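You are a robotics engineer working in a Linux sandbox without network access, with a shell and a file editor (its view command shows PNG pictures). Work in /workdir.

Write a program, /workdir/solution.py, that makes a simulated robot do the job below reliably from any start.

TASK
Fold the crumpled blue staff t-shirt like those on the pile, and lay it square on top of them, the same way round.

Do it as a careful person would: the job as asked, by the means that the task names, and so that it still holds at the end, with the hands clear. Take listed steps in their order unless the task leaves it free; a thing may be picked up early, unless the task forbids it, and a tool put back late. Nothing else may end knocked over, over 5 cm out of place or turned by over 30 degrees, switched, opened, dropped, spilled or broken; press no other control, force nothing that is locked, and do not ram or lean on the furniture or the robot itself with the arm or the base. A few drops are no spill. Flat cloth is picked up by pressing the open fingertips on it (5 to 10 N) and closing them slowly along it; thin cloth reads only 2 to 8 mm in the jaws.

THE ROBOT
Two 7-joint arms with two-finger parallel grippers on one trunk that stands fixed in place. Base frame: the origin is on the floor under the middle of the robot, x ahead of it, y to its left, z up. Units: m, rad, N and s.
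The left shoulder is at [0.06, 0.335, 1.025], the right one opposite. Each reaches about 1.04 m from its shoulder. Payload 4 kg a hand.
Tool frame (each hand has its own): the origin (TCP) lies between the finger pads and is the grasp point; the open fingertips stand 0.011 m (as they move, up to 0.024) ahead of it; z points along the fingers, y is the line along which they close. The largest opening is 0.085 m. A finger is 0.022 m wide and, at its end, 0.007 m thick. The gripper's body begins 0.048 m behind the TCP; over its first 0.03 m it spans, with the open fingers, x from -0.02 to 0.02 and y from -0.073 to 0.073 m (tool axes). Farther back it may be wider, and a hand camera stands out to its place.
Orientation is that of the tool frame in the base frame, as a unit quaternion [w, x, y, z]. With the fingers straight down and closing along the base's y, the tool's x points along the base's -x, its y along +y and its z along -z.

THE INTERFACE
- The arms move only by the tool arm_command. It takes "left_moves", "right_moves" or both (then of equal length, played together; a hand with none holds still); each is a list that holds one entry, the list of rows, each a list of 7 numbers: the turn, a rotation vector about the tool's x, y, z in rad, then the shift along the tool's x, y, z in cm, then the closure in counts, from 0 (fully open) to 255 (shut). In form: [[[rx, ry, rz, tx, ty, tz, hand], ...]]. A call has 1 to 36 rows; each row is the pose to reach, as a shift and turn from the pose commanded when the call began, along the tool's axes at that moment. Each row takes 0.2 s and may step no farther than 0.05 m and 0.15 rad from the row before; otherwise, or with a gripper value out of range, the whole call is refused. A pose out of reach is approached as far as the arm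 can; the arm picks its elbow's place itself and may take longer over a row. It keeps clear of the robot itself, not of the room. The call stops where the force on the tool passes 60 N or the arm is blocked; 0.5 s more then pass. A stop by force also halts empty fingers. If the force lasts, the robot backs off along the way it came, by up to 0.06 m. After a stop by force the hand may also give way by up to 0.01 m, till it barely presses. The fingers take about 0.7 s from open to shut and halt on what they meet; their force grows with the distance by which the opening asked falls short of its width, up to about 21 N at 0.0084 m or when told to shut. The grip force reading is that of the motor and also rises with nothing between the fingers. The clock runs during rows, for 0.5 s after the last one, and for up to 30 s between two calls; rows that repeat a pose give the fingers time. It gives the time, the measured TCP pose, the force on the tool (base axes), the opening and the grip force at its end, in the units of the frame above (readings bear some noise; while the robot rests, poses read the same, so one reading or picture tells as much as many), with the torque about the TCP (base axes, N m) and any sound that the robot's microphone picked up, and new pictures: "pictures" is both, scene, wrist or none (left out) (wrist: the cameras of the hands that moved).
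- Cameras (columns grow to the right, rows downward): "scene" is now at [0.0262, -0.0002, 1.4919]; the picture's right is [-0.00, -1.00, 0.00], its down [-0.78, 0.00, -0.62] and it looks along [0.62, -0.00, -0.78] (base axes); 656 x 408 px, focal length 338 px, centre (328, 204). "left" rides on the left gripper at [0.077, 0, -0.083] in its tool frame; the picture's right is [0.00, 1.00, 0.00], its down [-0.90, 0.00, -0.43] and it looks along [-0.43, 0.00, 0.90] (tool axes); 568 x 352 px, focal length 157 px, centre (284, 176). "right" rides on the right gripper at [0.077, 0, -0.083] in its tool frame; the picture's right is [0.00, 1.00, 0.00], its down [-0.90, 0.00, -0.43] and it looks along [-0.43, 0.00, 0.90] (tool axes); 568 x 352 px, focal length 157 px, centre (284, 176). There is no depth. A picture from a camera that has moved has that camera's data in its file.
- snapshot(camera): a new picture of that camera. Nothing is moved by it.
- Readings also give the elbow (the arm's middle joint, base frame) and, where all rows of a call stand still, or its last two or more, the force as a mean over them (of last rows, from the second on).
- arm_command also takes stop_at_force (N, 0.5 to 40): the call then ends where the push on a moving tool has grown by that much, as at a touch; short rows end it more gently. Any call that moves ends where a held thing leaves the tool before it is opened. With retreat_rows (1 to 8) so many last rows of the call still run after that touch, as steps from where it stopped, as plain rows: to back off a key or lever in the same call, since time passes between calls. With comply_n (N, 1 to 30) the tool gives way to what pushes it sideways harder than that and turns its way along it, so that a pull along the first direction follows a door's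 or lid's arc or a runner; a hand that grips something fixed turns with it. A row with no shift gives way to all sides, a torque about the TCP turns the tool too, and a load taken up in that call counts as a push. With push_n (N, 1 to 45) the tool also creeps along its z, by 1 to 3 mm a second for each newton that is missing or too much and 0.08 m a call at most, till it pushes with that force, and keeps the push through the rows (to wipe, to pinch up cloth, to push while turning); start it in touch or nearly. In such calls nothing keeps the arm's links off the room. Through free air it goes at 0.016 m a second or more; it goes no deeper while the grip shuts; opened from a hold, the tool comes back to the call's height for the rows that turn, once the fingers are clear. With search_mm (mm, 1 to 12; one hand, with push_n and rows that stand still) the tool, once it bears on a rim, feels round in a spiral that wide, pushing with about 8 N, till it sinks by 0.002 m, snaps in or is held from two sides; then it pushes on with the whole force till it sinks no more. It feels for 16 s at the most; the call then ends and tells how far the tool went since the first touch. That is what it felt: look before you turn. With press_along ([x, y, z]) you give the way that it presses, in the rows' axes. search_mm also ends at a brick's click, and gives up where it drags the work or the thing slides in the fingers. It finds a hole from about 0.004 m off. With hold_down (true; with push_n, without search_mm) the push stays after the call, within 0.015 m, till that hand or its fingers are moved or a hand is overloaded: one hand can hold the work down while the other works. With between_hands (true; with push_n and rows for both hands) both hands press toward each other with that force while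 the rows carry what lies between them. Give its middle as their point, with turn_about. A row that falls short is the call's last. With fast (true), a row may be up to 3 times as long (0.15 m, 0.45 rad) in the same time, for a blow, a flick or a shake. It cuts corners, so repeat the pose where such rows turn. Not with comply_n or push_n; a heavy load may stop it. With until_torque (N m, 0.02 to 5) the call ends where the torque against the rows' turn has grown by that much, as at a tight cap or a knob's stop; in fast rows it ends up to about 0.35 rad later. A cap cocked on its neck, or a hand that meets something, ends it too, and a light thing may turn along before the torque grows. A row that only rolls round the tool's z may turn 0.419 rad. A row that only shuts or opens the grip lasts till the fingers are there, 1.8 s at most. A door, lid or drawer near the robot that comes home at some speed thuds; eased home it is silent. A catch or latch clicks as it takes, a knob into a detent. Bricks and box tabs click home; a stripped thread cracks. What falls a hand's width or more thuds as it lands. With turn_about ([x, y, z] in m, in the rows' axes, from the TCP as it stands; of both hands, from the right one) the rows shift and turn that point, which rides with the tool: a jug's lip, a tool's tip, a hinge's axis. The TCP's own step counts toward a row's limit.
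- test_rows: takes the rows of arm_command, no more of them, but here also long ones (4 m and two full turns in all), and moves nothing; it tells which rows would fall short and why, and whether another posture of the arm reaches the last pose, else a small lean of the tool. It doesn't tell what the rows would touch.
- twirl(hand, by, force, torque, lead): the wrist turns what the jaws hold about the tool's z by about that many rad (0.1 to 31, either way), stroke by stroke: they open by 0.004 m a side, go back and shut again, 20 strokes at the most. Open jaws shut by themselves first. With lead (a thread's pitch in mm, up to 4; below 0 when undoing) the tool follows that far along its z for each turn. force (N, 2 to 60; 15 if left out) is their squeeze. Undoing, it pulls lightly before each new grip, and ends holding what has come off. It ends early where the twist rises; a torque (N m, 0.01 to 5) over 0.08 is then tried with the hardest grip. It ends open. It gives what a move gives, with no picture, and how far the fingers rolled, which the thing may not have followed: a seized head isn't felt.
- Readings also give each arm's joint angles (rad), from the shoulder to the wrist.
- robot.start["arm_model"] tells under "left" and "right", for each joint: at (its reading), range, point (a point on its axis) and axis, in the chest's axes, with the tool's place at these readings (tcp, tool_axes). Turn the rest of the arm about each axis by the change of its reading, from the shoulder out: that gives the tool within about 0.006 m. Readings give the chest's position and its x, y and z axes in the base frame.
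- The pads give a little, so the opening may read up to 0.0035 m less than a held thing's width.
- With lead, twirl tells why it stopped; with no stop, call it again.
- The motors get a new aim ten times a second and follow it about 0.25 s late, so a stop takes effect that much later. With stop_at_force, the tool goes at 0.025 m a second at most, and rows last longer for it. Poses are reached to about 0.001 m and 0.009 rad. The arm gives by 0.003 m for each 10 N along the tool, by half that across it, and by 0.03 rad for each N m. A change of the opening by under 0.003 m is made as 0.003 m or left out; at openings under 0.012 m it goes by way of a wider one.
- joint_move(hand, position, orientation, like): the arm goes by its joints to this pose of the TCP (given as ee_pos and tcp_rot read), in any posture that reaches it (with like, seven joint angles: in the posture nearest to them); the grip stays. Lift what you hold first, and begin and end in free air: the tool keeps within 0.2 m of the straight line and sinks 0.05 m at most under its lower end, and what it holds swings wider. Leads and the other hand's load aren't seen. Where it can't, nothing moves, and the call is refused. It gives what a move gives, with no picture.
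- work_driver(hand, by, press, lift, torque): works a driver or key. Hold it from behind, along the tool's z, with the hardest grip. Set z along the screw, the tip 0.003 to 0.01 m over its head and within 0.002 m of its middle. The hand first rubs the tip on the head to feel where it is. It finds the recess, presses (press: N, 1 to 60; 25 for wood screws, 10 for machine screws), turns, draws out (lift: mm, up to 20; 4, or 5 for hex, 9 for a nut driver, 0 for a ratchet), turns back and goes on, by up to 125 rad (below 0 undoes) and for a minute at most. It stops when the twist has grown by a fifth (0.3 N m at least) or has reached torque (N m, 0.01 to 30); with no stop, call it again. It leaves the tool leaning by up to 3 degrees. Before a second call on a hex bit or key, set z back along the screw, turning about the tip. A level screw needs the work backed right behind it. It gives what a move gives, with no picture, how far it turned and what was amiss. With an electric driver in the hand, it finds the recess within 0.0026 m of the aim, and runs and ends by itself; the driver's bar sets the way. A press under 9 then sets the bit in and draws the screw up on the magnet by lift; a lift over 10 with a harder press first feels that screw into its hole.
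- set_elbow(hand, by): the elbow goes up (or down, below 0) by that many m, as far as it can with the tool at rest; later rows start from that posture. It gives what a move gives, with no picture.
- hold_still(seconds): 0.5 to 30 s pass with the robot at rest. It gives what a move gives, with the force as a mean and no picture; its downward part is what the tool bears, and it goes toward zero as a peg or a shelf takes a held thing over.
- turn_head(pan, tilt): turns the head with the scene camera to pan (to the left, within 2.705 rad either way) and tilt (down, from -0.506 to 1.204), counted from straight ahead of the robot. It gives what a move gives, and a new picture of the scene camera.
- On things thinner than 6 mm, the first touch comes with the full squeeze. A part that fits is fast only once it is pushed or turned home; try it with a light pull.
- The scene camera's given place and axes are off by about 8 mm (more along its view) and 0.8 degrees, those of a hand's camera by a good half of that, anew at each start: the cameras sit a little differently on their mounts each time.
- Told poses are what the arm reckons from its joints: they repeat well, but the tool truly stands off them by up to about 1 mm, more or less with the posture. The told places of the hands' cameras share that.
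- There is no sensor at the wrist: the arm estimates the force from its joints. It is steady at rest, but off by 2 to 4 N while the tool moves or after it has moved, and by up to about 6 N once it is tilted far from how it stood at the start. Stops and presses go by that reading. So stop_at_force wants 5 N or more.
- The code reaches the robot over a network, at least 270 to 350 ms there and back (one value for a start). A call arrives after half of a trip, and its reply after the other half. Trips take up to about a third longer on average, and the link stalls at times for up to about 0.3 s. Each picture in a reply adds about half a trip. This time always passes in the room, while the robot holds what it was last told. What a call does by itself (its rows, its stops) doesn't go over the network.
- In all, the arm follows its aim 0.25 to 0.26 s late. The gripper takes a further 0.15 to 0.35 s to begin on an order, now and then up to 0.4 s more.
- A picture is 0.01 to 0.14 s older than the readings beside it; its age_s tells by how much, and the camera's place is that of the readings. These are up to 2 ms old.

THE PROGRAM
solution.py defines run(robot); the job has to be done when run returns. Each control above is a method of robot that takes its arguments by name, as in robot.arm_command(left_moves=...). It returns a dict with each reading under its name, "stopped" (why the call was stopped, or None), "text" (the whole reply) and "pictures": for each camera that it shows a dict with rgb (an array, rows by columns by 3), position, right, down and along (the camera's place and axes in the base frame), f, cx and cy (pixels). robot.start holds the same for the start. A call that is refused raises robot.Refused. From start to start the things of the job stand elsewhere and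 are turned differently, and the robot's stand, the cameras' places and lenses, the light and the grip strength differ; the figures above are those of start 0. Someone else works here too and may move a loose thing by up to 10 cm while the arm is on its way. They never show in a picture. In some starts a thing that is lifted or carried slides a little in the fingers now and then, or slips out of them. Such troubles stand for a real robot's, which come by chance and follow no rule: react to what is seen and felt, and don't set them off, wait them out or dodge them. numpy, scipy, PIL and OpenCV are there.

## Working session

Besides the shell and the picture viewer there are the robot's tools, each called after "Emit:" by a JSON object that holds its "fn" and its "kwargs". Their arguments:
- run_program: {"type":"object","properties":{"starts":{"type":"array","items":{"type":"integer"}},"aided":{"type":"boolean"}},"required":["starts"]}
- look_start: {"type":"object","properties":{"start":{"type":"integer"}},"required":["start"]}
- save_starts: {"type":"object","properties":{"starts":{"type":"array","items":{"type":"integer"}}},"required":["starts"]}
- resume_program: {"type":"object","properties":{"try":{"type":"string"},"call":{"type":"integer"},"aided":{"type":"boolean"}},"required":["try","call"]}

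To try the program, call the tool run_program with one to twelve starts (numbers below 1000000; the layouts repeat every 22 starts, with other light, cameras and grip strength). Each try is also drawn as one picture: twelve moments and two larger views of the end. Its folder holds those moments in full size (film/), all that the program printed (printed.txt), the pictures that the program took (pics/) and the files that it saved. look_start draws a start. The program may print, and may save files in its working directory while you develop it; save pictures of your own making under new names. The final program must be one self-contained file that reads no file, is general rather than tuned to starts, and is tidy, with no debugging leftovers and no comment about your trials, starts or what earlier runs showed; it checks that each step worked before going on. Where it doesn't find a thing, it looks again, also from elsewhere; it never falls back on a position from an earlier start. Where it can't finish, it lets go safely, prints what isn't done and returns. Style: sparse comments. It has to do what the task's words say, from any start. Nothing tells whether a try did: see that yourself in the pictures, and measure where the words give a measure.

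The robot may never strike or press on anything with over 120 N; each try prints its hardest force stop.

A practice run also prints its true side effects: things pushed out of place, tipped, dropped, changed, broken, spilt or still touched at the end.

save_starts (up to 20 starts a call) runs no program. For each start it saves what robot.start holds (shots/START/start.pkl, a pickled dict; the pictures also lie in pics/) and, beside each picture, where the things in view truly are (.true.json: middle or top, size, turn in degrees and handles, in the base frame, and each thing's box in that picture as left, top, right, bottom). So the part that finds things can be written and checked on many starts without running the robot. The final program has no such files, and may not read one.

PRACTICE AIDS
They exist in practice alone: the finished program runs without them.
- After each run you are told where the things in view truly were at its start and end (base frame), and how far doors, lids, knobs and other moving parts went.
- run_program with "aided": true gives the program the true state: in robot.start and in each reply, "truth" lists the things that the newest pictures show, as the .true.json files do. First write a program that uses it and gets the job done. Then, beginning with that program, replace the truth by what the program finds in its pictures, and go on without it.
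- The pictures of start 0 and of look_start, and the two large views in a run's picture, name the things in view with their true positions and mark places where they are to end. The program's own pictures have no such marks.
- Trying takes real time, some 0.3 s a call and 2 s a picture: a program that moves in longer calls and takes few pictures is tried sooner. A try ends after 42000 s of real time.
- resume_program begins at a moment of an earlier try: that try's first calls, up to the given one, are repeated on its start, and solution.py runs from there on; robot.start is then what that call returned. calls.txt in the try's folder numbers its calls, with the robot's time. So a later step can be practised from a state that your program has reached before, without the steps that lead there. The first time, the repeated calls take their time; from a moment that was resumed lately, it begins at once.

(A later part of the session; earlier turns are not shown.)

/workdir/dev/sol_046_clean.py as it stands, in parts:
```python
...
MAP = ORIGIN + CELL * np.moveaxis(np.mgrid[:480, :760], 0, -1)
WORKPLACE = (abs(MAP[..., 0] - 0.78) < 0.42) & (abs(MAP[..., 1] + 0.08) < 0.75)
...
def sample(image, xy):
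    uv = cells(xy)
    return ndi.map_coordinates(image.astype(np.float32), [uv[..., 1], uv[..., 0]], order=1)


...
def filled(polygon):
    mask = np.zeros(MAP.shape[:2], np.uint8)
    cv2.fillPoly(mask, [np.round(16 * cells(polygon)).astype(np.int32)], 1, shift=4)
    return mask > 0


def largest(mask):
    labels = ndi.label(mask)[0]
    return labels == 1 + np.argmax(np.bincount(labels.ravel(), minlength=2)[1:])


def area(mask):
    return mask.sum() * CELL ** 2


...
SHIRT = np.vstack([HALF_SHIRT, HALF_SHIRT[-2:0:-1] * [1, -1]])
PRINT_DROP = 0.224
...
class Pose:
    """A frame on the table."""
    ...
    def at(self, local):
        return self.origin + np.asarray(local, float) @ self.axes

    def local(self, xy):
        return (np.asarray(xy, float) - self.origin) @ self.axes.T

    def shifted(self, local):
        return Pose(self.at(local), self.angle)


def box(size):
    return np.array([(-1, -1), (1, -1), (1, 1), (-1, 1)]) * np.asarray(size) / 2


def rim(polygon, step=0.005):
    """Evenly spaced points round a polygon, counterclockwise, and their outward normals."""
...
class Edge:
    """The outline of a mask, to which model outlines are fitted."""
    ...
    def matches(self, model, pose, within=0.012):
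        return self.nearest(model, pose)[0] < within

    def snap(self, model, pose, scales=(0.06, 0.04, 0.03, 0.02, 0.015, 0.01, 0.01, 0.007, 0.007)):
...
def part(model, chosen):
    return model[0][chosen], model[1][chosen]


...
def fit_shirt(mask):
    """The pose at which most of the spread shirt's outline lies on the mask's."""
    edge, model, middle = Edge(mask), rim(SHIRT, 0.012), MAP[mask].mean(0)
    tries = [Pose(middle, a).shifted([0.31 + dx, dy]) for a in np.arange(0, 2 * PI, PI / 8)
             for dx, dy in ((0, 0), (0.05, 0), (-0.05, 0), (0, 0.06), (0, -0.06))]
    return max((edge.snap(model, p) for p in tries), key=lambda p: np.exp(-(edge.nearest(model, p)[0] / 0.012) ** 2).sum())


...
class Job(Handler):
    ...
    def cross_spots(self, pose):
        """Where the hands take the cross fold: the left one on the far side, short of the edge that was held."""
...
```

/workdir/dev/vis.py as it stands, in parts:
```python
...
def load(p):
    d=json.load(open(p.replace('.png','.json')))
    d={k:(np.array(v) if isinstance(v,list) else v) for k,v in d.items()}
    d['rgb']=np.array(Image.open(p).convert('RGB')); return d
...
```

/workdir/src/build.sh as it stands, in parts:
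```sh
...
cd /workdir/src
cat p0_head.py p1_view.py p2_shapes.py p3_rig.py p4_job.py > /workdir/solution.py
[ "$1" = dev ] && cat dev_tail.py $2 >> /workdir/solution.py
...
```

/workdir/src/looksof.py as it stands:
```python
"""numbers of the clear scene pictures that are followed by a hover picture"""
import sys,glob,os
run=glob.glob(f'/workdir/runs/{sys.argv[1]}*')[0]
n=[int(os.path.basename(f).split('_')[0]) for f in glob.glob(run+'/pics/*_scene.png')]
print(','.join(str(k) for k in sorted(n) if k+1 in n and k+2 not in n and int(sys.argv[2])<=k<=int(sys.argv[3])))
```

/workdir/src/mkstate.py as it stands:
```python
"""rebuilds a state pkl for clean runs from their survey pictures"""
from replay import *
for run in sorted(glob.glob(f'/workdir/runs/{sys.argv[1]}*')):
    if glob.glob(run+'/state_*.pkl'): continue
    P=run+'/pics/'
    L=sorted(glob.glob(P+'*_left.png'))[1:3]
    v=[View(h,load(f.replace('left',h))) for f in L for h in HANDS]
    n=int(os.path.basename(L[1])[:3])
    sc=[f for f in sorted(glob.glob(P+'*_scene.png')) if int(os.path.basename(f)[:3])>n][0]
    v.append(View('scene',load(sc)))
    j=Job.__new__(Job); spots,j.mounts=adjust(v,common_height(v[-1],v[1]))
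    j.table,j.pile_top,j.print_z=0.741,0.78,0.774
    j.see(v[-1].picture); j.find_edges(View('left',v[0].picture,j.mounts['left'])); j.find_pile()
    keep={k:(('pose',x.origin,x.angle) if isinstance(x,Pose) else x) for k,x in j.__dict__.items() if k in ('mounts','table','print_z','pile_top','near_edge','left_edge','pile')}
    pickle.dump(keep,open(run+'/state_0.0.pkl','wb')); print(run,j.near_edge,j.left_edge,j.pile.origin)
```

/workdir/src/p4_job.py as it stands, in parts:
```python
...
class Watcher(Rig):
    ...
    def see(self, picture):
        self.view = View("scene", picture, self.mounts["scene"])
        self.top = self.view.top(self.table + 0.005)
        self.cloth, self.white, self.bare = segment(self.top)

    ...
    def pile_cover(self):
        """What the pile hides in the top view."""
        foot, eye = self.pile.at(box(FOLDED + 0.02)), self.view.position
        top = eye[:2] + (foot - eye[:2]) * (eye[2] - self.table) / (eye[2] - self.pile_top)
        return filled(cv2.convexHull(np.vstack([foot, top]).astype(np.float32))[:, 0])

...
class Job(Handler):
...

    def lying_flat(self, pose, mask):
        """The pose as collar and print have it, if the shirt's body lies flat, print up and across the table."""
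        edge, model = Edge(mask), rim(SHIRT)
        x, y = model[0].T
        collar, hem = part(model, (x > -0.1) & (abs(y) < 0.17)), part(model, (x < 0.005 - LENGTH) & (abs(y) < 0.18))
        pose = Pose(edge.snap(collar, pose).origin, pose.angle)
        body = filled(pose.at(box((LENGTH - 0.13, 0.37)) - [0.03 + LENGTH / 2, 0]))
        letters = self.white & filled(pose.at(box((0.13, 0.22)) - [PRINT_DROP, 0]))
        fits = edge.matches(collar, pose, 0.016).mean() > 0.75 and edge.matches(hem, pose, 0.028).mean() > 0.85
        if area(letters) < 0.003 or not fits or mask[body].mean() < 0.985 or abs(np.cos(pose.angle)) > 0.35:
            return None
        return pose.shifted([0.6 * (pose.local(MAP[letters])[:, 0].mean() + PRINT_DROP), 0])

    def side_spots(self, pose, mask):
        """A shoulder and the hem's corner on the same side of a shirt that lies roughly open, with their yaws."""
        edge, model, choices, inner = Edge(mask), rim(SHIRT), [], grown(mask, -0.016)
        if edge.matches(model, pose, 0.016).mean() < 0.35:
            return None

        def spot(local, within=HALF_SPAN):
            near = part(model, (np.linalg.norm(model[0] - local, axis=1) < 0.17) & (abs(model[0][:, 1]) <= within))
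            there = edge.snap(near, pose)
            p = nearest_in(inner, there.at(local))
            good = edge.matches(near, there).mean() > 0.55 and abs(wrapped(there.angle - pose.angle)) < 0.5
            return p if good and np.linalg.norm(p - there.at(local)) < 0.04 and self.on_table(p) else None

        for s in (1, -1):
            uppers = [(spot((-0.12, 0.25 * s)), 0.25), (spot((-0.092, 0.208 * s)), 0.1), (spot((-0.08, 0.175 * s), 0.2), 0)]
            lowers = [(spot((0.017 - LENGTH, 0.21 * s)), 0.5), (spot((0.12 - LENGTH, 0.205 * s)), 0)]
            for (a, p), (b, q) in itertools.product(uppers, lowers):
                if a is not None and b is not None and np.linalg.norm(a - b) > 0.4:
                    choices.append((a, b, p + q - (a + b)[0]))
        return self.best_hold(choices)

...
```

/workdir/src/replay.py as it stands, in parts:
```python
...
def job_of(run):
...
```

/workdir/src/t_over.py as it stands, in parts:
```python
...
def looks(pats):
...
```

View /workdir/pics/t.png

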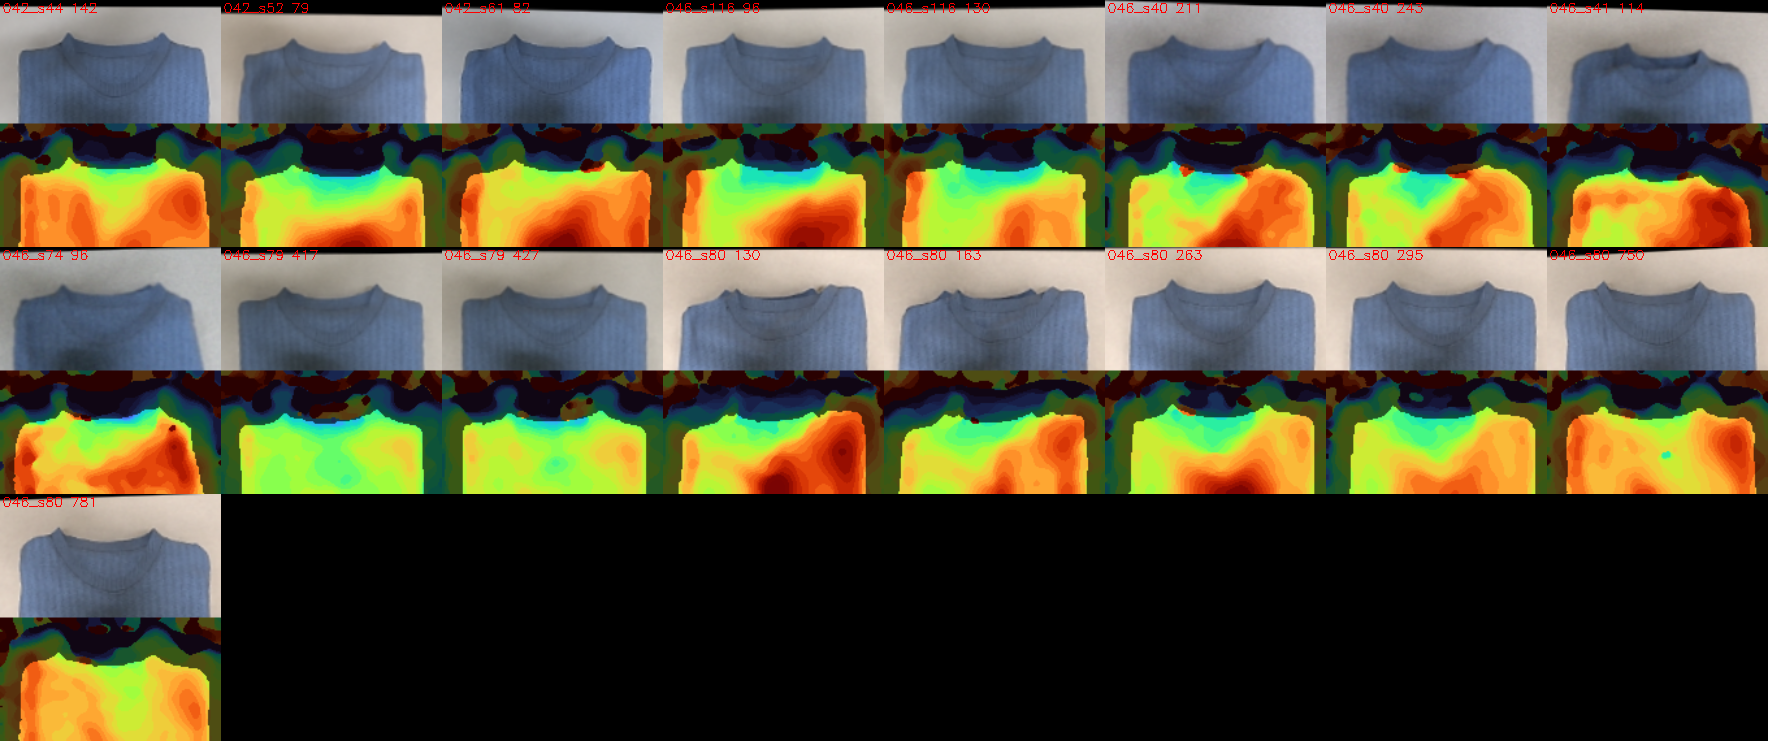

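```bash
cd /workdir/src; cat > t_col2.py <<'EOF'
from t_over import *
ims=[]
for name,v,z,mark,cloth in looks(sys.argv[1:]):
    if z<0.78: continue
    up=np.arange(0.1,0.26,0.001); G=mark.at(np.stack(np.meshgrid(up,np.linspace(-0.03,0.03,7)),-1))
    ext=up[0]+0.001*np.median((sample(cloth,G)>0.5).cumprod(1).sum(1))
    G2=mark.at(np.stack(np.meshgrid(up,np.linspace(-0.1,0.1,21)),-1))
    ext2=up[0]+0.001*np.mean((sample(cloth,G2)>0.5).cumprod(1).sum(1))
    sh=sample(v.top(z)[...,2],G); k=(up>0.14)&(up<ext-0.004)
    dark=np.median(sh[:,k].min(1)/np.median(sh[:,k],1))
    print(name.ljust(26),z,f'{ext:.3f} {ext2:.3f} dark {dark:.2f}', mark.local(v.position[:2]))
    if z<0.8:
        g=np.stack(np.meshgrid(np.arange(0.27,-0.17,-0.002),np.arange(0.2,-0.2,-0.002),indexing='ij'),-1)
        top=v.top(z); im=np.dstack([sample(top[...,c],mark.at(g)) for c in range(3)]); im=(im*150/np.median(im[60:,50:120,2])).clip(0,255).astype(np.uint8)
        im=np.ascontiguousarray(im); cv2.putText(im,name.replace('start','s'),(2,12),0,0.4,(255,0,0),1); ims.append(im)
c=8
while len(ims)%c: ims.append(ims[0]*0)
Image.fromarray(np.vstack([np.hstack(ims[i:i+c]) for i in range(0,len(ims),c)])).save('/workdir/pics/t.png')
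EOF
python3 t_col2.py 037 038 042 046
```

```text
042_start44 098_right      0.794 0.208 0.210 dark 0.87 [0.002 0.015]
042_start44 099_right      0.794 0.214 0.215 dark 0.83 [0.049 0.095]
042_start44 100_right      0.794 0.215 0.218 dark 0.78 [ 0.119 -0.002]
042_start44 101_right      0.794 0.207 0.210 dark 0.89 [-0.004 -0.049]
042_start44 109_right      0.794 0.206 0.211 dark 0.86 [ 0. -0.]
042_start44 110_right      0.804 0.205 0.210 dark 0.89 [0.048 0.079]
042_start44 111_right      0.804 0.208 0.213 dark 0.84 [ 0.115 -0.018]
042_start44 112_right      0.804 0.201 0.206 dark 0.88 [-0.007 -0.059]
042_start44 142_right      0.804 0.201 0.206 dark 0.86 [-0.003  0.001]
042_start44 143_right      0.804 0.207 0.210 dark 0.87 [0.048 0.078]
042_start44 144_right      0.804 0.209 0.212 dark 0.83 [ 0.115 -0.02 ]
042_start44 145_right      0.804 0.201 0.206 dark 0.87 [-0.007 -0.06 ]
042_start44 152_right      0.804 0.203 0.207 dark 0.86 [-0.    -0.012]
042_start48 181_right      0.794 0.203 0.192 dark 0.85 [-0.023  0.032]
042_start48 182_right      0.794 0.205 0.195 dark 0.83 [0.047 0.037]
042_start48 183_right      0.794 0.198 0.188 dark 0.86 [-0.028  0.113]
042_start48 184_right      0.794 0.202 0.197 dark 0.86 [-0.018 -0.052]
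042_start52 068_right      0.794 0.200 0.205 dark 0.92 [-0.002  0.003]
042_start52 069_right      0.794 0.209 0.209 dark 0.67 [0.05 0.08]
042_start52 070_right      0.794 0.211 0.212 dark 0.48 [ 0.114 -0.013]
042_start52 071_right      0.794 0.200 0.204 dark 0.92 [-0.009 -0.056]
042_start52 079_right      0.804 0.190 0.195 dark 0.93 [-0.01   0.009]
042_start52 080_right      0.804 0.194 0.200 dark 0.87 [0.041 0.085]
042_start52 081_right      0.804 0.200 0.205 dark 0.87 [ 0.106 -0.012]
042_start52 082_right      0.804 0.190 0.194 dark 0.91 [-0.018 -0.052]
042_start52 113_right      0.804 0.191 0.196 dark 0.91 [-0.011  0.007]
042_start52 114_right      0.804 0.196 0.201 dark 0.91 [0.039 0.083]
042_start52 116_right      0.804 0.199 0.204 dark 0.91 [ 0.105 -0.014]
042_start52 117_right      0.804 0.191 0.196 dark 0.91 [-0.016 -0.054]
042_start52 123_right      0.804 0.192 0.196 dark 0.89 [-0.012  0.008]
042_start61 071_right      0.794 0.204 0.208 dark 0.83 [-0.004 -0.002]
042_start61 072_right      0.794 0.208 0.211 dark 0.81 [0.048 0.077]
042_start61 073_right      0.794 0.210 0.213 dark 0.64 [ 0.112 -0.021]
042_start61 074_right      0.794 0.203 0.207 dark 0.85 [-0.012 -0.063]
042_start61 082_right      0.804 0.200 0.203 dark 0.90 [-0.008  0.001]
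042_start61 083_right      0.804 0.203 0.206 dark 0.88 [0.045 0.08 ]
042_start61 084_right      0.804 0.207 0.210 dark 0.91 [ 0.109 -0.02 ]
042_start61 085_right      0.804 0.197 0.202 dark 0.91 [-0.014 -0.059]
042_start61 116_right      0.804 0.199 0.202 dark 0.88 [-0.009  0.003]
042_start61 117_right      0.804 0.202 0.206 dark 0.89 [0.042 0.084]
042_start61 119_right      0.804 0.205 0.208 dark 0.87 [ 0.107 -0.014]
042_start61 120_right      0.804 0.196 0.201 dark 0.89 [-0.014 -0.056]
042_start61 126_right      0.804 0.197 0.201 dark 0.86 [-0.012 -0.005]
046_start116 087_right     0.794 0.212 0.217 dark 0.88 [0.007 0.002]
046_start116 096_right     0.804 0.199 0.204 dark 0.90 [-0.006 -0.002]
046_start116 097_right     0.804 0.203 0.207 dark 0.84 [0.045 0.075]
046_start116 098_right     0.804 0.209 0.211 dark 0.90 [ 0.111 -0.026]
046_start116 099_right     0.804 0.200 0.204 dark 0.92 [-0.009 -0.062]
046_start116 130_right     0.804 0.200 0.203 dark 0.92 [-0.006 -0.   ]
046_start116 131_right     0.804 0.202 0.206 dark 0.89 [0.044 0.075]
046_start116 132_right     0.804 0.207 0.210 dark 0.88 [ 0.109 -0.022]
046_start116 133_right     0.804 0.199 0.204 dark 0.93 [-0.011 -0.062]
046_start116 139_right     0.804 0.199 0.203 dark 0.88 [-0.006 -0.007]
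046_start40 203_right      0.794 0.205 0.211 dark 0.89 [-0.    -0.006]
046_start40 211_right      0.804 0.195 0.200 dark 0.90 [-0.002  0.005]
046_start40 212_right      0.804 0.201 0.206 dark 0.89 [0.05  0.081]
046_start40 213_right      0.804 0.208 0.212 dark 0.91 [ 0.116 -0.018]
046_start40 214_right      0.804 0.194 0.199 dark 0.90 [-0.01  -0.058]
046_start40 243_right      0.804 0.194 0.200 dark 0.91 [-0.002  0.005]
046_start40 244_right      0.804 0.199 0.204 dark 0.90 [0.049 0.08 ]
046_start40 245_right      0.804 0.205 0.209 dark 0.92 [ 0.114 -0.018]
046_start40 246_right      0.804 0.194 0.199 dark 0.89 [-0.008 -0.056]
046_start40 372_right      0.794 0.201 0.205 dark 0.91 [-0.008  0.003]
046_start40 380_right      0.804 0.194 0.199 dark 0.89 [-0.009  0.003]
046_start40 381_right      0.794 0.205 0.209 dark 0.82 [0.046 0.08 ]
046_start40 382_right      0.804 0.204 0.208 dark 0.83 [ 0.106 -0.023]
046_start40 383_right      0.804 0.195 0.199 dark 0.88 [-0.016 -0.057]
046_start40 411_right      0.804 0.195 0.200 dark 0.90 [-0.01   0.003]
046_start40 412_right      0.804 0.199 0.204 dark 0.83 [0.043 0.078]
046_start40 414_right      0.804 0.203 0.208 dark 0.81 [ 0.107 -0.02 ]
046_start40 415_right      0.804 0.194 0.199 dark 0.90 [-0.016 -0.056]
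046_start40 422_right      0.804 0.195 0.200 dark 0.90 [-0.015 -0.005]
046_start41 105_right      0.794 0.194 0.191 dark 0.76 [-0.009 -0.006]
046_start41 114_right      0.804 0.184 0.188 dark 0.82 [-0.012  0.004]
046_start41 115_right      0.804 0.191 0.192 dark 0.57 [0.04  0.078]
046_start41 116_right      0.804 0.197 0.199 dark 0.57 [ 0.105 -0.019]
046_start41 117_right      0.804 0.182 0.187 dark 0.75 [-0.019 -0.06 ]
046_start41 147_right      0.804 0.185 0.188 dark 0.83 [-0.009  0.002]
046_start41 149_right      0.804 0.191 0.192 dark 0.64 [0.042 0.078]
046_start41 150_right      0.804 0.197 0.198 dark 0.60 [ 0.105 -0.019]
046_start41 151_right      0.804 0.182 0.188 dark 0.77 [-0.017 -0.058]
046_start41 157_right      0.804 0.183 0.187 dark 0.79 [-0.01   0.003]
046_start74 082_right      0.794 0.198 0.199 dark 0.88 [-0.004 -0.001]
046_start74 096_right      0.804 0.197 0.202 dark 0.92 [0.001 0.008]
046_start74 097_right      0.804 0.203 0.206 dark 0.91 [0.049 0.086]
046_start74 098_right      0.804 0.207 0.210 dark 0.83 [ 0.116 -0.01 ]
046_start74 099_right      0.804 0.198 0.201 dark 0.88 [-0.001 -0.053]
046_start74 130_right      0.804 0.200 0.203 dark 0.88 [0.002 0.008]
046_start74 131_right      0.804 0.204 0.207 dark 0.89 [0.05  0.086]
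046_start74 132_right      0.804 0.208 0.210 dark 0.80 [ 0.116 -0.012]
046_start74 134_right      0.804 0.199 0.202 dark 0.85 [-0.002 -0.053]
046_start74 140_right      0.804 0.200 0.203 dark 0.87 [0.001 0.   ]
046_start79 409_right      0.794 0.202 0.206 dark 0.91 [ 0.005 -0.   ]
046_start79 417_right      0.804 0.193 0.197 dark 0.87 [-0.003  0.001]
046_start79 418_right      0.804 0.196 0.201 dark 0.87 [0.045 0.075]
046_start79 419_right      0.804 0.200 0.203 dark 0.84 [ 0.107 -0.02 ]
046_start79 420_right      0.804 0.193 0.197 dark 0.80 [-0.007 -0.058]
046_start79 427_right      0.804 0.193 0.198 dark 0.87 [-0.002  0.   ]
046_start79 428_right      0.804 0.196 0.201 dark 0.86 [0.045 0.076]
046_start79 429_right      0.804 0.200 0.203 dark 0.84 [ 0.107 -0.02 ]
046_start79 430_right      0.804 0.191 0.197 dark 0.80 [-0.008 -0.059]
046_start79 436_right      0.804 0.192 0.197 dark 0.86 [-0.006 -0.007]
046_start80 122_right      0.794 0.204 0.204 dark 0.84 [0.002 0.003]
046_start80 130_right      0.804 0.195 0.200 dark 0.86 [0.002 0.009]
046_start80 131_right      0.804 0.200 0.204 dark 0.70 [0.051 0.088]
046_start80 132_right      0.804 0.204 0.208 dark 0.55 [ 0.117 -0.013]
046_start80 133_right      0.804 0.193 0.197 dark 0.89 [-0.005 -0.051]
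046_start80 163_right      0.804 0.194 0.198 dark 0.90 [-0.002  0.012]
046_start80 164_right      0.804 0.198 0.202 dark 0.75 [0.049 0.09 ]
046_start80 165_right      0.804 0.203 0.206 dark 0.53 [ 0.115 -0.01 ]
046_start80 166_right      0.804 0.192 0.196 dark 0.89 [-0.006 -0.047]
046_start80 255_right      0.794 0.209 0.214 dark 0.85 [ 0.009 -0.012]
046_start80 263_right      0.804 0.199 0.206 dark 0.84 [ 0.003 -0.001]
046_start80 264_right      0.804 0.206 0.210 dark 0.83 [0.054 0.08 ]
046_start80 265_right      0.804 0.210 0.215 dark 0.88 [ 0.12 -0.02]
046_start80 266_right      0.804 0.198 0.204 dark 0.89 [-0.004 -0.062]
046_start80 295_right      0.804 0.197 0.203 dark 0.89 [-0.001 -0.002]
046_start80 296_right      0.804 0.201 0.206 dark 0.87 [0.051 0.075]
046_start80 297_right      0.804 0.205 0.210 dark 0.87 [ 0.116 -0.021]
046_start80 298_right      0.804 0.196 0.202 dark 0.90 [-0.006 -0.063]
046_start80 738_right      0.794 0.211 0.216 dark 0.85 [ 0.008 -0.005]
046_start80 750_right      0.804 0.198 0.203 dark 0.89 [-0.003 -0.011]
046_start80 751_right      0.804 0.201 0.204 dark 0.90 [0.043 0.069]
046_start80 752_right      0.804 0.203 0.208 dark 0.74 [ 0.111 -0.028]
046_start80 753_right      0.804 0.196 0.202 dark 0.84 [-0.008 -0.071]
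046_start80 781_right      0.804 0.198 0.204 dark 0.87 [-0.003 -0.008]
046_start80 782_right      0.804 0.201 0.205 dark 0.89 [0.045 0.07 ]
046_start80 783_right      0.804 0.203 0.208 dark 0.77 [ 0.11  -0.029]
046_start80 784_right      0.804 0.197 0.203 dark 0.85 [-0.008 -0.068]
046_start80 790_right      0.804 0.199 0.204 dark 0.83 [-0.001 -0.012]
```

View /workdir/pics/t.png

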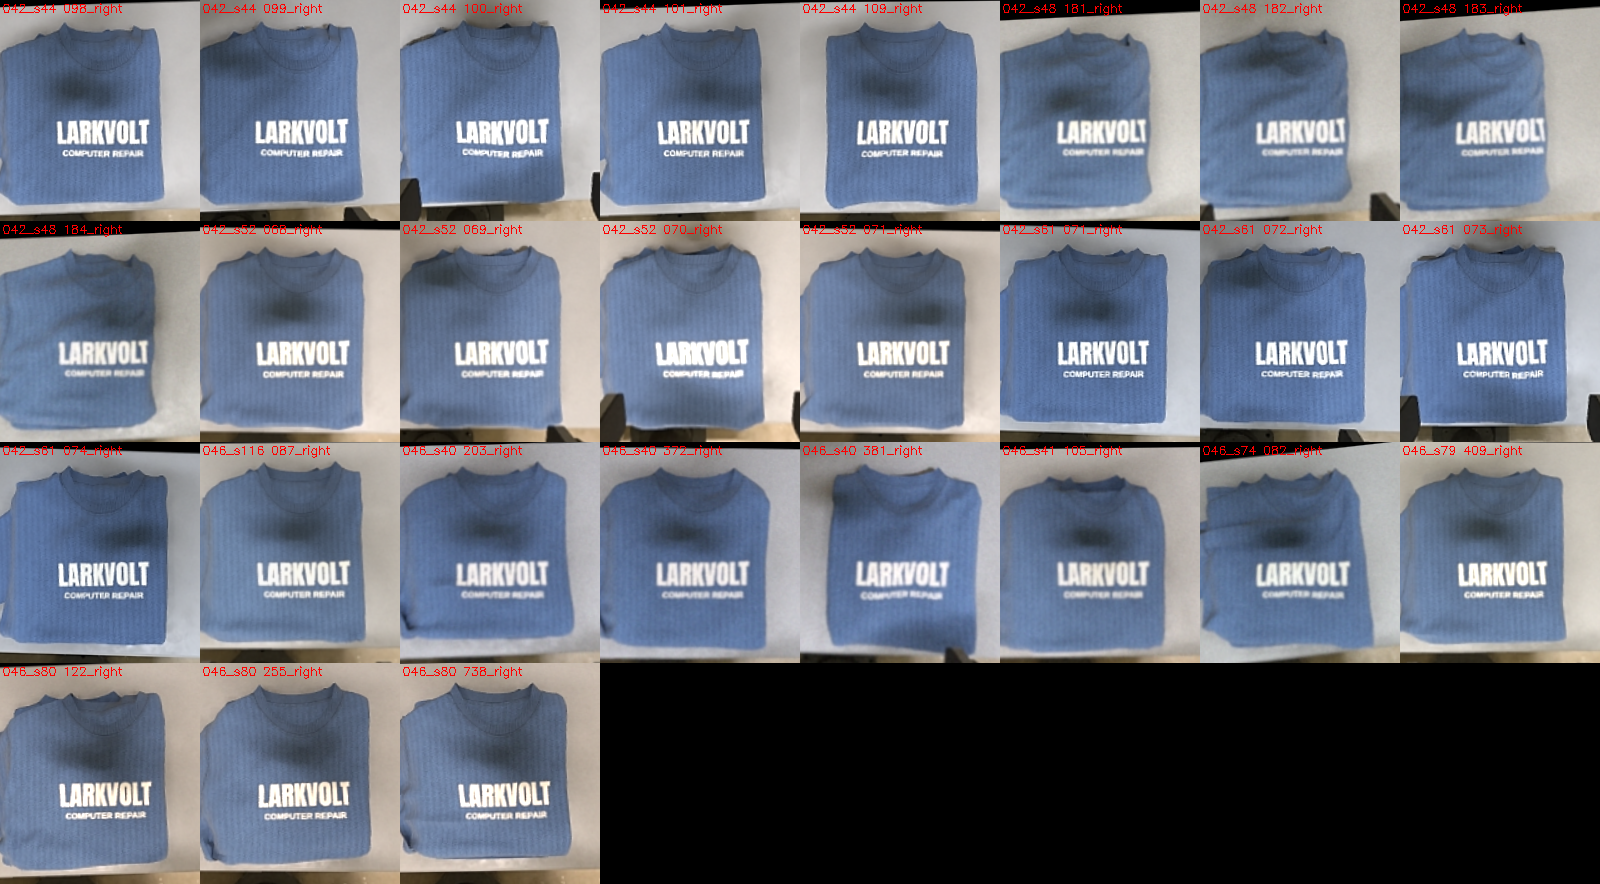

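```bash
cd /workdir/src; L=$(python3 looksof.py 046_start79 0 400); echo $L; python3 replay.py 046_start79:$L | cut -c1-200
```

```text
12,23,34,44,54,64,73,84,94,106,115,129,141,149,159,167,175,183,191,201,209,219,233,243,254,264,272,280,290,298,306,314,322,332,342,350,361,369,379
046_start79 12 fit=0.18 A=0.09 w=0  corner [0.69  0.265] 105 {'left': array([0.589, 0.214]), 'right': array([ 0.561, -0.108])}
046_start79 23 fit=0.60 A=0.29 w=0  side [0.735 0.288] 107 {'left': array([0.53 , 0.105]), 'right': array([ 0.703, -0.32 ])}
046_start79 34 fit=0.46 A=0.30 w=81  side [0.746 0.37 ] 89 {'left': array([0.51 , 0.258]), 'right': array([ 0.528, -0.27 ])}
046_start79 44 fit=0.63 A=0.31 w=0  side [0.741 0.388] 87 {'left': array([0.557, 0.318]), 'right': array([ 0.512, -0.162])}
046_start79 54 fit=0.48 A=0.29 w=48  side [0.791 0.312] 79 {'left': array([0.905, 0.235]), 'right': array([ 0.887, -0.318])}
046_start79 64 fit=0.52 A=0.29 w=69 FLAT side [0.685 0.324] 94 {'left': array([0.512, 0.22 ]), 'right': array([ 0.525, -0.353])}
046_start79 73 fit=0.55 A=0.28 w=0  side [0.745 0.378] 90 {'left': array([0.552, 0.29 ]), 'right': array([ 0.538, -0.282])}
046_start79 84 fit=0.15 A=0.10 w=0  corner [0.584 0.379] 87 {'left': array([0.591, 0.265]), 'right': array([ 0.632, -0.109])}
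046_start79 94 fit=0.52 A=0.27 w=79  side [1.005 0.328] 82 {'left': array([0.745, 0.242]), 'right': array([ 0.695, -0.277])}
046_start79 106 fit=0.14 A=0.09 w=0  corner [ 0.596 -0.28 ] -87 {'left': array([0.66 , 0.317]), 'right': array([ 0.668, -0.252])}
046_start79 115 fit=0.58 A=0.24 w=88  side [0.715 0.224] 142 {'left': array([ 0.657, -0.045]), 'right': array([ 1.005, -0.25 ])}
046_start79 129 fit=0.40 A=0.27 w=0  side [0.77  0.332] 83 {'left': array([0.935, 0.242]), 'right': array([ 0.84 , -0.312])}
046_start79 141 fit=0.38 A=0.28 w=0  side [0.7   0.384] 88 {'left': array([0.805, 0.295]), 'right': array([ 0.86 , -0.282])}
046_start79 149 fit=0.38 A=0.28 w=0  side [0.703 0.356] 91 {'left': array([0.51 , 0.262]), 'right': array([ 0.53 , -0.295])}
046_start79 159 fit=0.47 A=0.28 w=50  side [0.79  0.374] 81 {'left': array([0.53 , 0.288]), 'right': array([ 0.505, -0.142])}
046_start79 167 fit=0.39 A=0.28 w=61  side [0.665 0.353] 95 {'left': array([0.51, 0.26]), 'right': array([ 0.51 , -0.292])}
046_start79 175 fit=0.35 A=0.28 w=0  corner [ 0.924 -0.266] -63 {'left': array([0.618, 0.316]), 'right': array([ 0.547, -0.273])}
046_start79 183 fit=0.48 A=0.26 w=0  side [1.021 0.382] 78 {'left': array([0.752, 0.312]), 'right': array([ 0.665, -0.198])}
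046_start79 191 fit=0.79 A=0.32 w=0  side [0.728 0.397] 90 {'left': array([0.545, 0.31 ]), 'right': array([ 0.51 , -0.257])}
046_start79 201 fit=0.24 A=0.10 w=0  corner [0.644 0.437] 72 {'left': array([0.783, 0.33 ]), 'right': array([ 0.659, -0.229])}
046_start79 209 fit=0.57 A=0.23 w=0  side [0.734 0.249] 138 {'left': array([0.66 , 0.012]), 'right': array([ 0.972, -0.245])}
046_start79 219 fit=0.34 A=0.25 w=82  corner [0.77  0.278] 89 {'left': array([0.941, 0.196]), 'right': array([ 0.788, -0.327])}
046_start79 233 fit=0.42 A=0.23 w=32  corner [0.853 0.355] 105 {'left': array([0.794, 0.306]), 'right': array([0.568, 0.093])}
046_start79 243 fit=0.37 A=0.26 w=0  side [1.078 0.246] 21 {'left': array([0.905, 0.27 ]), 'right': array([0.51 , 0.147])}
046_start79 254 fit=0.30 A=0.23 w=18  corner [0.797 0.259] 71 {'left': array([0.796, 0.246]), 'right': array([ 0.812, -0.277])}
046_start79 264 fit=0.37 A=0.25 w=24  side [1.047 0.316] 71 {'left': array([0.76 , 0.282]), 'right': array([ 0.653, -0.195])}
046_start79 272 fit=0.68 A=0.31 w=0  side [0.782 0.408] 84 {'left': array([0.528, 0.298]), 'right': array([ 0.518, -0.115])}
046_start79 280 fit=0.47 A=0.30 w=78  side [0.752 0.323] 87 {'left': array([0.518, 0.222]), 'right': array([ 0.505, -0.292])}
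046_start79 290 fit=0.44 A=0.29 w=0  side [0.717 0.314] 88 {'left': array([0.895, 0.24 ]), 'right': array([ 0.895, -0.323])}
046_start79 298 fit=0.65 A=0.30 w=0  side [0.75  0.377] 86 {'left': array([0.505, 0.262]), 'right': array([ 0.505, -0.27 ])}
046_start79 306 fit=0.35 A=0.27 w=53  corner [0.686 0.356] 89 {'left': array([0.897, 0.27 ])}
046_start79 314 fit=0.66 A=0.28 w=55  side [0.796 0.361] 81 {'left': array([0.53 , 0.272]), 'right': array([ 0.508, -0.157])}
046_start79 322 fit=0.43 A=0.29 w=0  side [0.694 0.308] 89 {'left': array([0.85 , 0.235]), 'right': array([ 0.883, -0.343])}
046_start79 332 fit=0.61 A=0.29 w=0  side [0.774 0.39 ] 81 {'left': array([0.883, 0.302]), 'right': array([ 0.885, -0.285])}
046_start79 342 fit=0.40 A=0.27 w=0  side [0.828 0.333] 77 {'left': array([0.637, 0.278]), 'right': array([ 0.51, -0.17])}
046_start79 350 fit=0.36 A=0.26 w=3  side [0.855 0.318] 77 {'left': array([0.647, 0.278]), 'right': array([ 0.52 , -0.135])}
046_start79 361 fit=0.43 A=0.28 w=0  side [0.774 0.294] 86 {'left': array([0.512, 0.188]), 'right': array([ 0.512, -0.302])}
046_start79 369 fit=0.61 A=0.30 w=82 FLAT side [0.758 0.372] 88 {'left': array([0.94, 0.02]), 'right': array([0.527, 0.035])}
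046_start79 379 fit=0.31 A=0.17 w=88  corner [0.698 0.361] 91 {'left': array([0.769, 0.34 ]), 'right': array([0.92 , 0.036])}
```

View /workdir/pics/t.png

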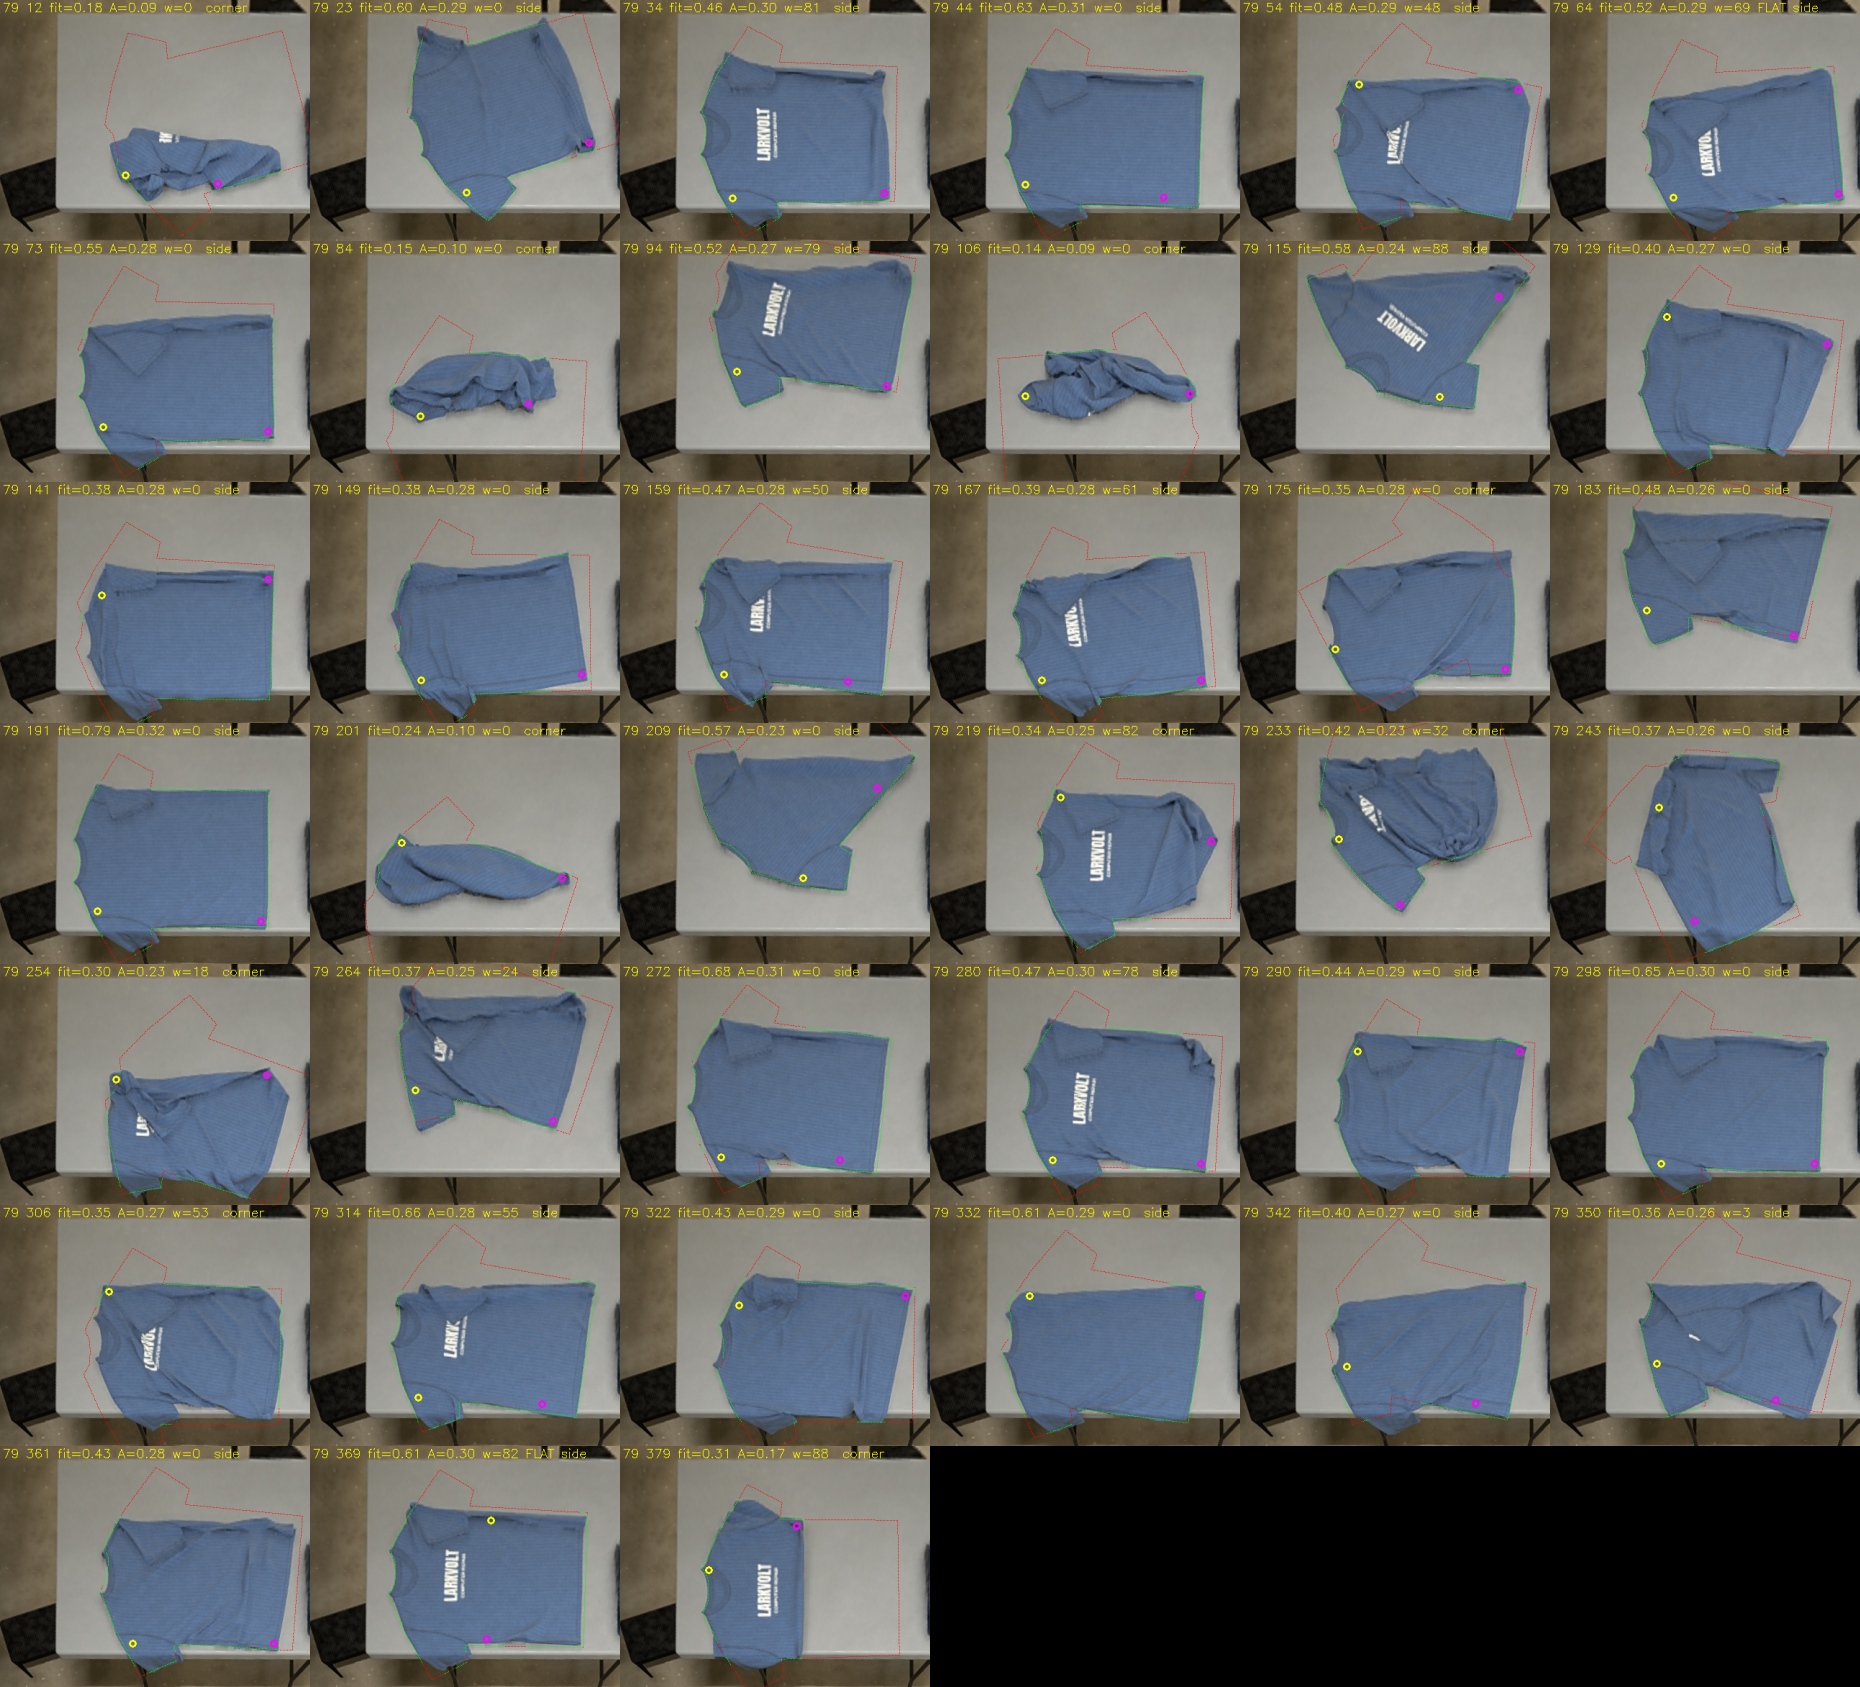

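```bash
cd /workdir/src; cp p4_job.py /workdir/dev/p4_046.py; python3 - <<'EOF'
s=open('p4_job.py').read()
old=s[s.index("    def lying_flat"):s.index("    def side_spots")]
new='''    def lying_flat(self, pose, mask):
        """The pose as collar, near seam and print have it, if the shirt lies open, print up and across the table."""
        edge, model = Edge(mask), rim(SHIRT)
        x, y = model[0].T
        collar, seam = (x > -0.1) & (abs(y) < 0.17), (abs(x + 0.45) < 0.15) & (y * pose.angle > 0)
        pose = edge.snap(part(model, collar | seam), Pose(edge.snap(part(model, collar), pose).origin, pose.angle))
        body = filled(pose.at(box((0.48, 0.37)) - [0.335, 0]))
        letters = self.white & filled(pose.at(box((0.13, 0.22)) - [PRINT_DROP, 0]))
        fits = all(edge.matches(part(model, p), pose, 0.016).mean() > 0.75 for p in (collar, seam))
        lies_open = area(letters) > 0.003 and area(mask) > 0.28 and mask[body].mean() > 0.985
        if not fits or not lies_open or abs(np.cos(pose.angle)) > 0.35:
            return None
        return pose.shifted([0.6 * (pose.local(MAP[letters])[:, 0].mean() + PRINT_DROP), 0])

'''
s=s.replace(old,new)
open('p4_job.py','w').write(s)
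open('old_flat.txt','w').write(old)
EOF
cat > t_flat.py <<'EOF'
from replay import *
import textwrap
from multiprocessing import Pool
exec(textwrap.dedent(open('old_flat.txt').read()))
def one(run):
    out=[]
    if not glob.glob(run+'/state_*.pkl'): return out
    j=job_of(run)
    n=[int(os.path.basename(f).split('_')[0]) for f in glob.glob(run+'/pics/*_scene.png')]
    for p in [k for k in sorted(n) if k+1 in n and k+2 not in n and k>14]:
        j.see(load(f'{run}/pics/{p:03d}_scene.png'))
        m=largest(j.cloth & WORKPLACE & ~j.pile_cover())
        if area(m)<0.2: continue
        out.append((os.path.basename(run),p,fit_shirt(m),np.packbits(m),np.packbits(j.white)))
    return [(a,b,(c.origin,c.angle),d,e) for a,b,c,d,e in out]
if __name__=='__main__':
    runs=[r for pat in sys.argv[1:] for r in sorted(glob.glob(f'/workdir/runs/{pat}*'))]
    pickle.dump(sum(Pool(2).map(one,runs,1),[]),open('looks.pkl','wb'))
EOF
python3 mkstate.py 036 2>&1 | tail -4;  python3 mkstate.py 037 2>&1 | tail -6; python3 mkstate.py 038 2>&1 | tail -6; time OMP_NUM_THREADS=1 python3 t_flat.py 036 037 038 042 046
```

```text
real	0m17.526s
user	0m30.541s
sys	0m0.709s
```

```bash
cd /workdir/src; cat > t_flat2.py <<'EOF'
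from replay import *
import textwrap
exec(textwrap.dedent(open('old_flat.txt').read()))
D=pickle.load(open('looks.pkl','rb')); print(len(D), sorted({d[0] for d in D}))
U=lambda b:np.unpackbits(b)[:MAP[...,0].size].reshape(MAP.shape[:2])>0
sel={}
for run,p,pose,m,w in D:
    j=job_of('/workdir/runs/'+run); m=U(m); j.white=U(w); pose=Pose(*pose)
    if area(j.white&m)<0.002 or abs(np.cos(pose.angle))>0.4: continue
    o=lying_flat(j,pose,m); n=j.lying_flat(pose,m)
    f=lambda q:'-' if q is None else ('OK ' if j.cross_spots(q) else 'nox')+f' {q.at([-0.345,0])} {np.degrees(q.angle):.0f}'
    print(run,p,f'A={area(m):.3f} w={1e4*area(j.white&m):.0f}','old',f(o),'new',f(n))
    sel.setdefault(run,[]).append(str(p))
open('sel.txt','w').write(' '.join(k+':'+','.join(v) for k,v in sel.items()))
EOF
python3 t_flat2.py; python3 replay.py $(cat sel.txt) >/dev/null
```

```text
139 ['042_start44', '042_start48', '042_start52', '042_start54', '042_start61', '046_start116', '046_start40', '046_start41', '046_start74', '046_start79', '046_start80']
042_start44 24 A=0.704 w=212 old - new -
042_start44 60 A=0.324 w=76 old OK  [0.757 0.092] 91 new OK  [0.755 0.092] 91
042_start48 33 A=0.321 w=82 old OK  [0.765 0.078] 94 new OK  [0.736 0.077] 90
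042_start48 123 A=0.500 w=325 old - new -
042_start48 127 A=0.314 w=87 old - new OK  [0.748 0.077] 88
042_start48 145 A=0.321 w=82 old OK  [0.773 0.079] 91 new OK  [0.772 0.078] 90
042_start52 28 A=0.308 w=94 old OK  [0.743 0.041] 91 new OK  [0.752 0.041] 92
042_start54 28 A=0.293 w=83 old - new OK  [0.735 0.065] 92
042_start54 106 A=0.264 w=66 old - new -
042_start61 23 A=0.747 w=399 old - new -
042_start61 28 A=0.312 w=84 old OK  [0.737 0.068] 88 new OK  [0.748 0.068] 89
046_start116 40 A=0.321 w=87 old OK  [0.726 0.182] 85 new OK  [0.735 0.181] 86
046_start40 38 A=0.310 w=82 old - new OK  [0.747 0.032] 92
046_start40 58 A=0.322 w=80 old OK  [0.746 0.039] 88 new OK  [0.752 0.039] 89
046_start40 171 A=0.317 w=84 old OK  [0.739 0.069] -85 new OK  [0.755 0.07 ] -86
046_start40 297 A=0.276 w=74 old - new -
046_start40 313 A=0.274 w=80 old - new -
046_start40 336 A=0.305 w=72 old OK  [0.777 0.093] -84 new nox [0.798 0.096] -82
046_start41 34 A=0.295 w=85 old - new OK  [0.744 0.064] 92
046_start41 59 A=0.308 w=63 old OK  [0.768 0.049] 86 new OK  [0.781 0.046] 84
046_start74 34 A=0.304 w=74 old OK  [0.713 0.007] 89 new OK  [0.739 0.008] 92
046_start79 34 A=0.299 w=81 old - new OK  [0.737 0.021] 90
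046_start79 54 A=0.290 w=48 old - new -
046_start79 64 A=0.286 w=69 old nox [ 0.692 -0.025] 94 new OK  [ 0.711 -0.023] 97
046_start79 94 A=0.265 w=79 old - new -
046_start79 159 A=0.281 w=50 old - new -
046_start79 167 A=0.276 w=61 old - new -
046_start79 219 A=0.245 w=82 old - new -
046_start79 233 A=0.234 w=32 old - new -
046_start79 264 A=0.250 w=24 old - new -
046_start79 280 A=0.301 w=78 old - new OK  [ 0.737 -0.011] 87
046_start79 306 A=0.274 w=53 old - new -
046_start79 314 A=0.284 w=55 old - new -
046_start79 369 A=0.304 w=82 old OK  [0.745 0.027] 88 new OK  [0.756 0.027] 89
046_start80 34 A=0.319 w=77 old nox [0.708 0.2  ] 88 new OK  [0.728 0.2  ] 90
046_start80 77 A=0.312 w=62 old OK  [0.78  0.166] 97 new OK  [0.791 0.167] 97
046_start80 200 A=0.337 w=98 old nox [0.786 0.211] -105 new nox [0.796 0.208] -105
046_start80 221 A=0.315 w=93 old OK  [0.756 0.159] -91 new OK  [0.752 0.159] -90
046_start80 390 A=0.295 w=59 old - new -
046_start80 406 A=0.284 w=55 old OK  [0.713 0.18 ] -92 new -
046_start80 649 A=0.291 w=53 old - new OK  [0.738 0.2  ] -78
046_start80 660 A=0.290 w=61 old nox [0.701 0.19 ] -91 new nox [0.708 0.189] -92
046_start80 690 A=0.305 w=77 old OK  [0.767 0.176] -87 new OK  [0.791 0.178] -87
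046_start80 706 A=0.315 w=95 old OK  [0.74  0.184] -90 new OK  [0.741 0.184] -91
```

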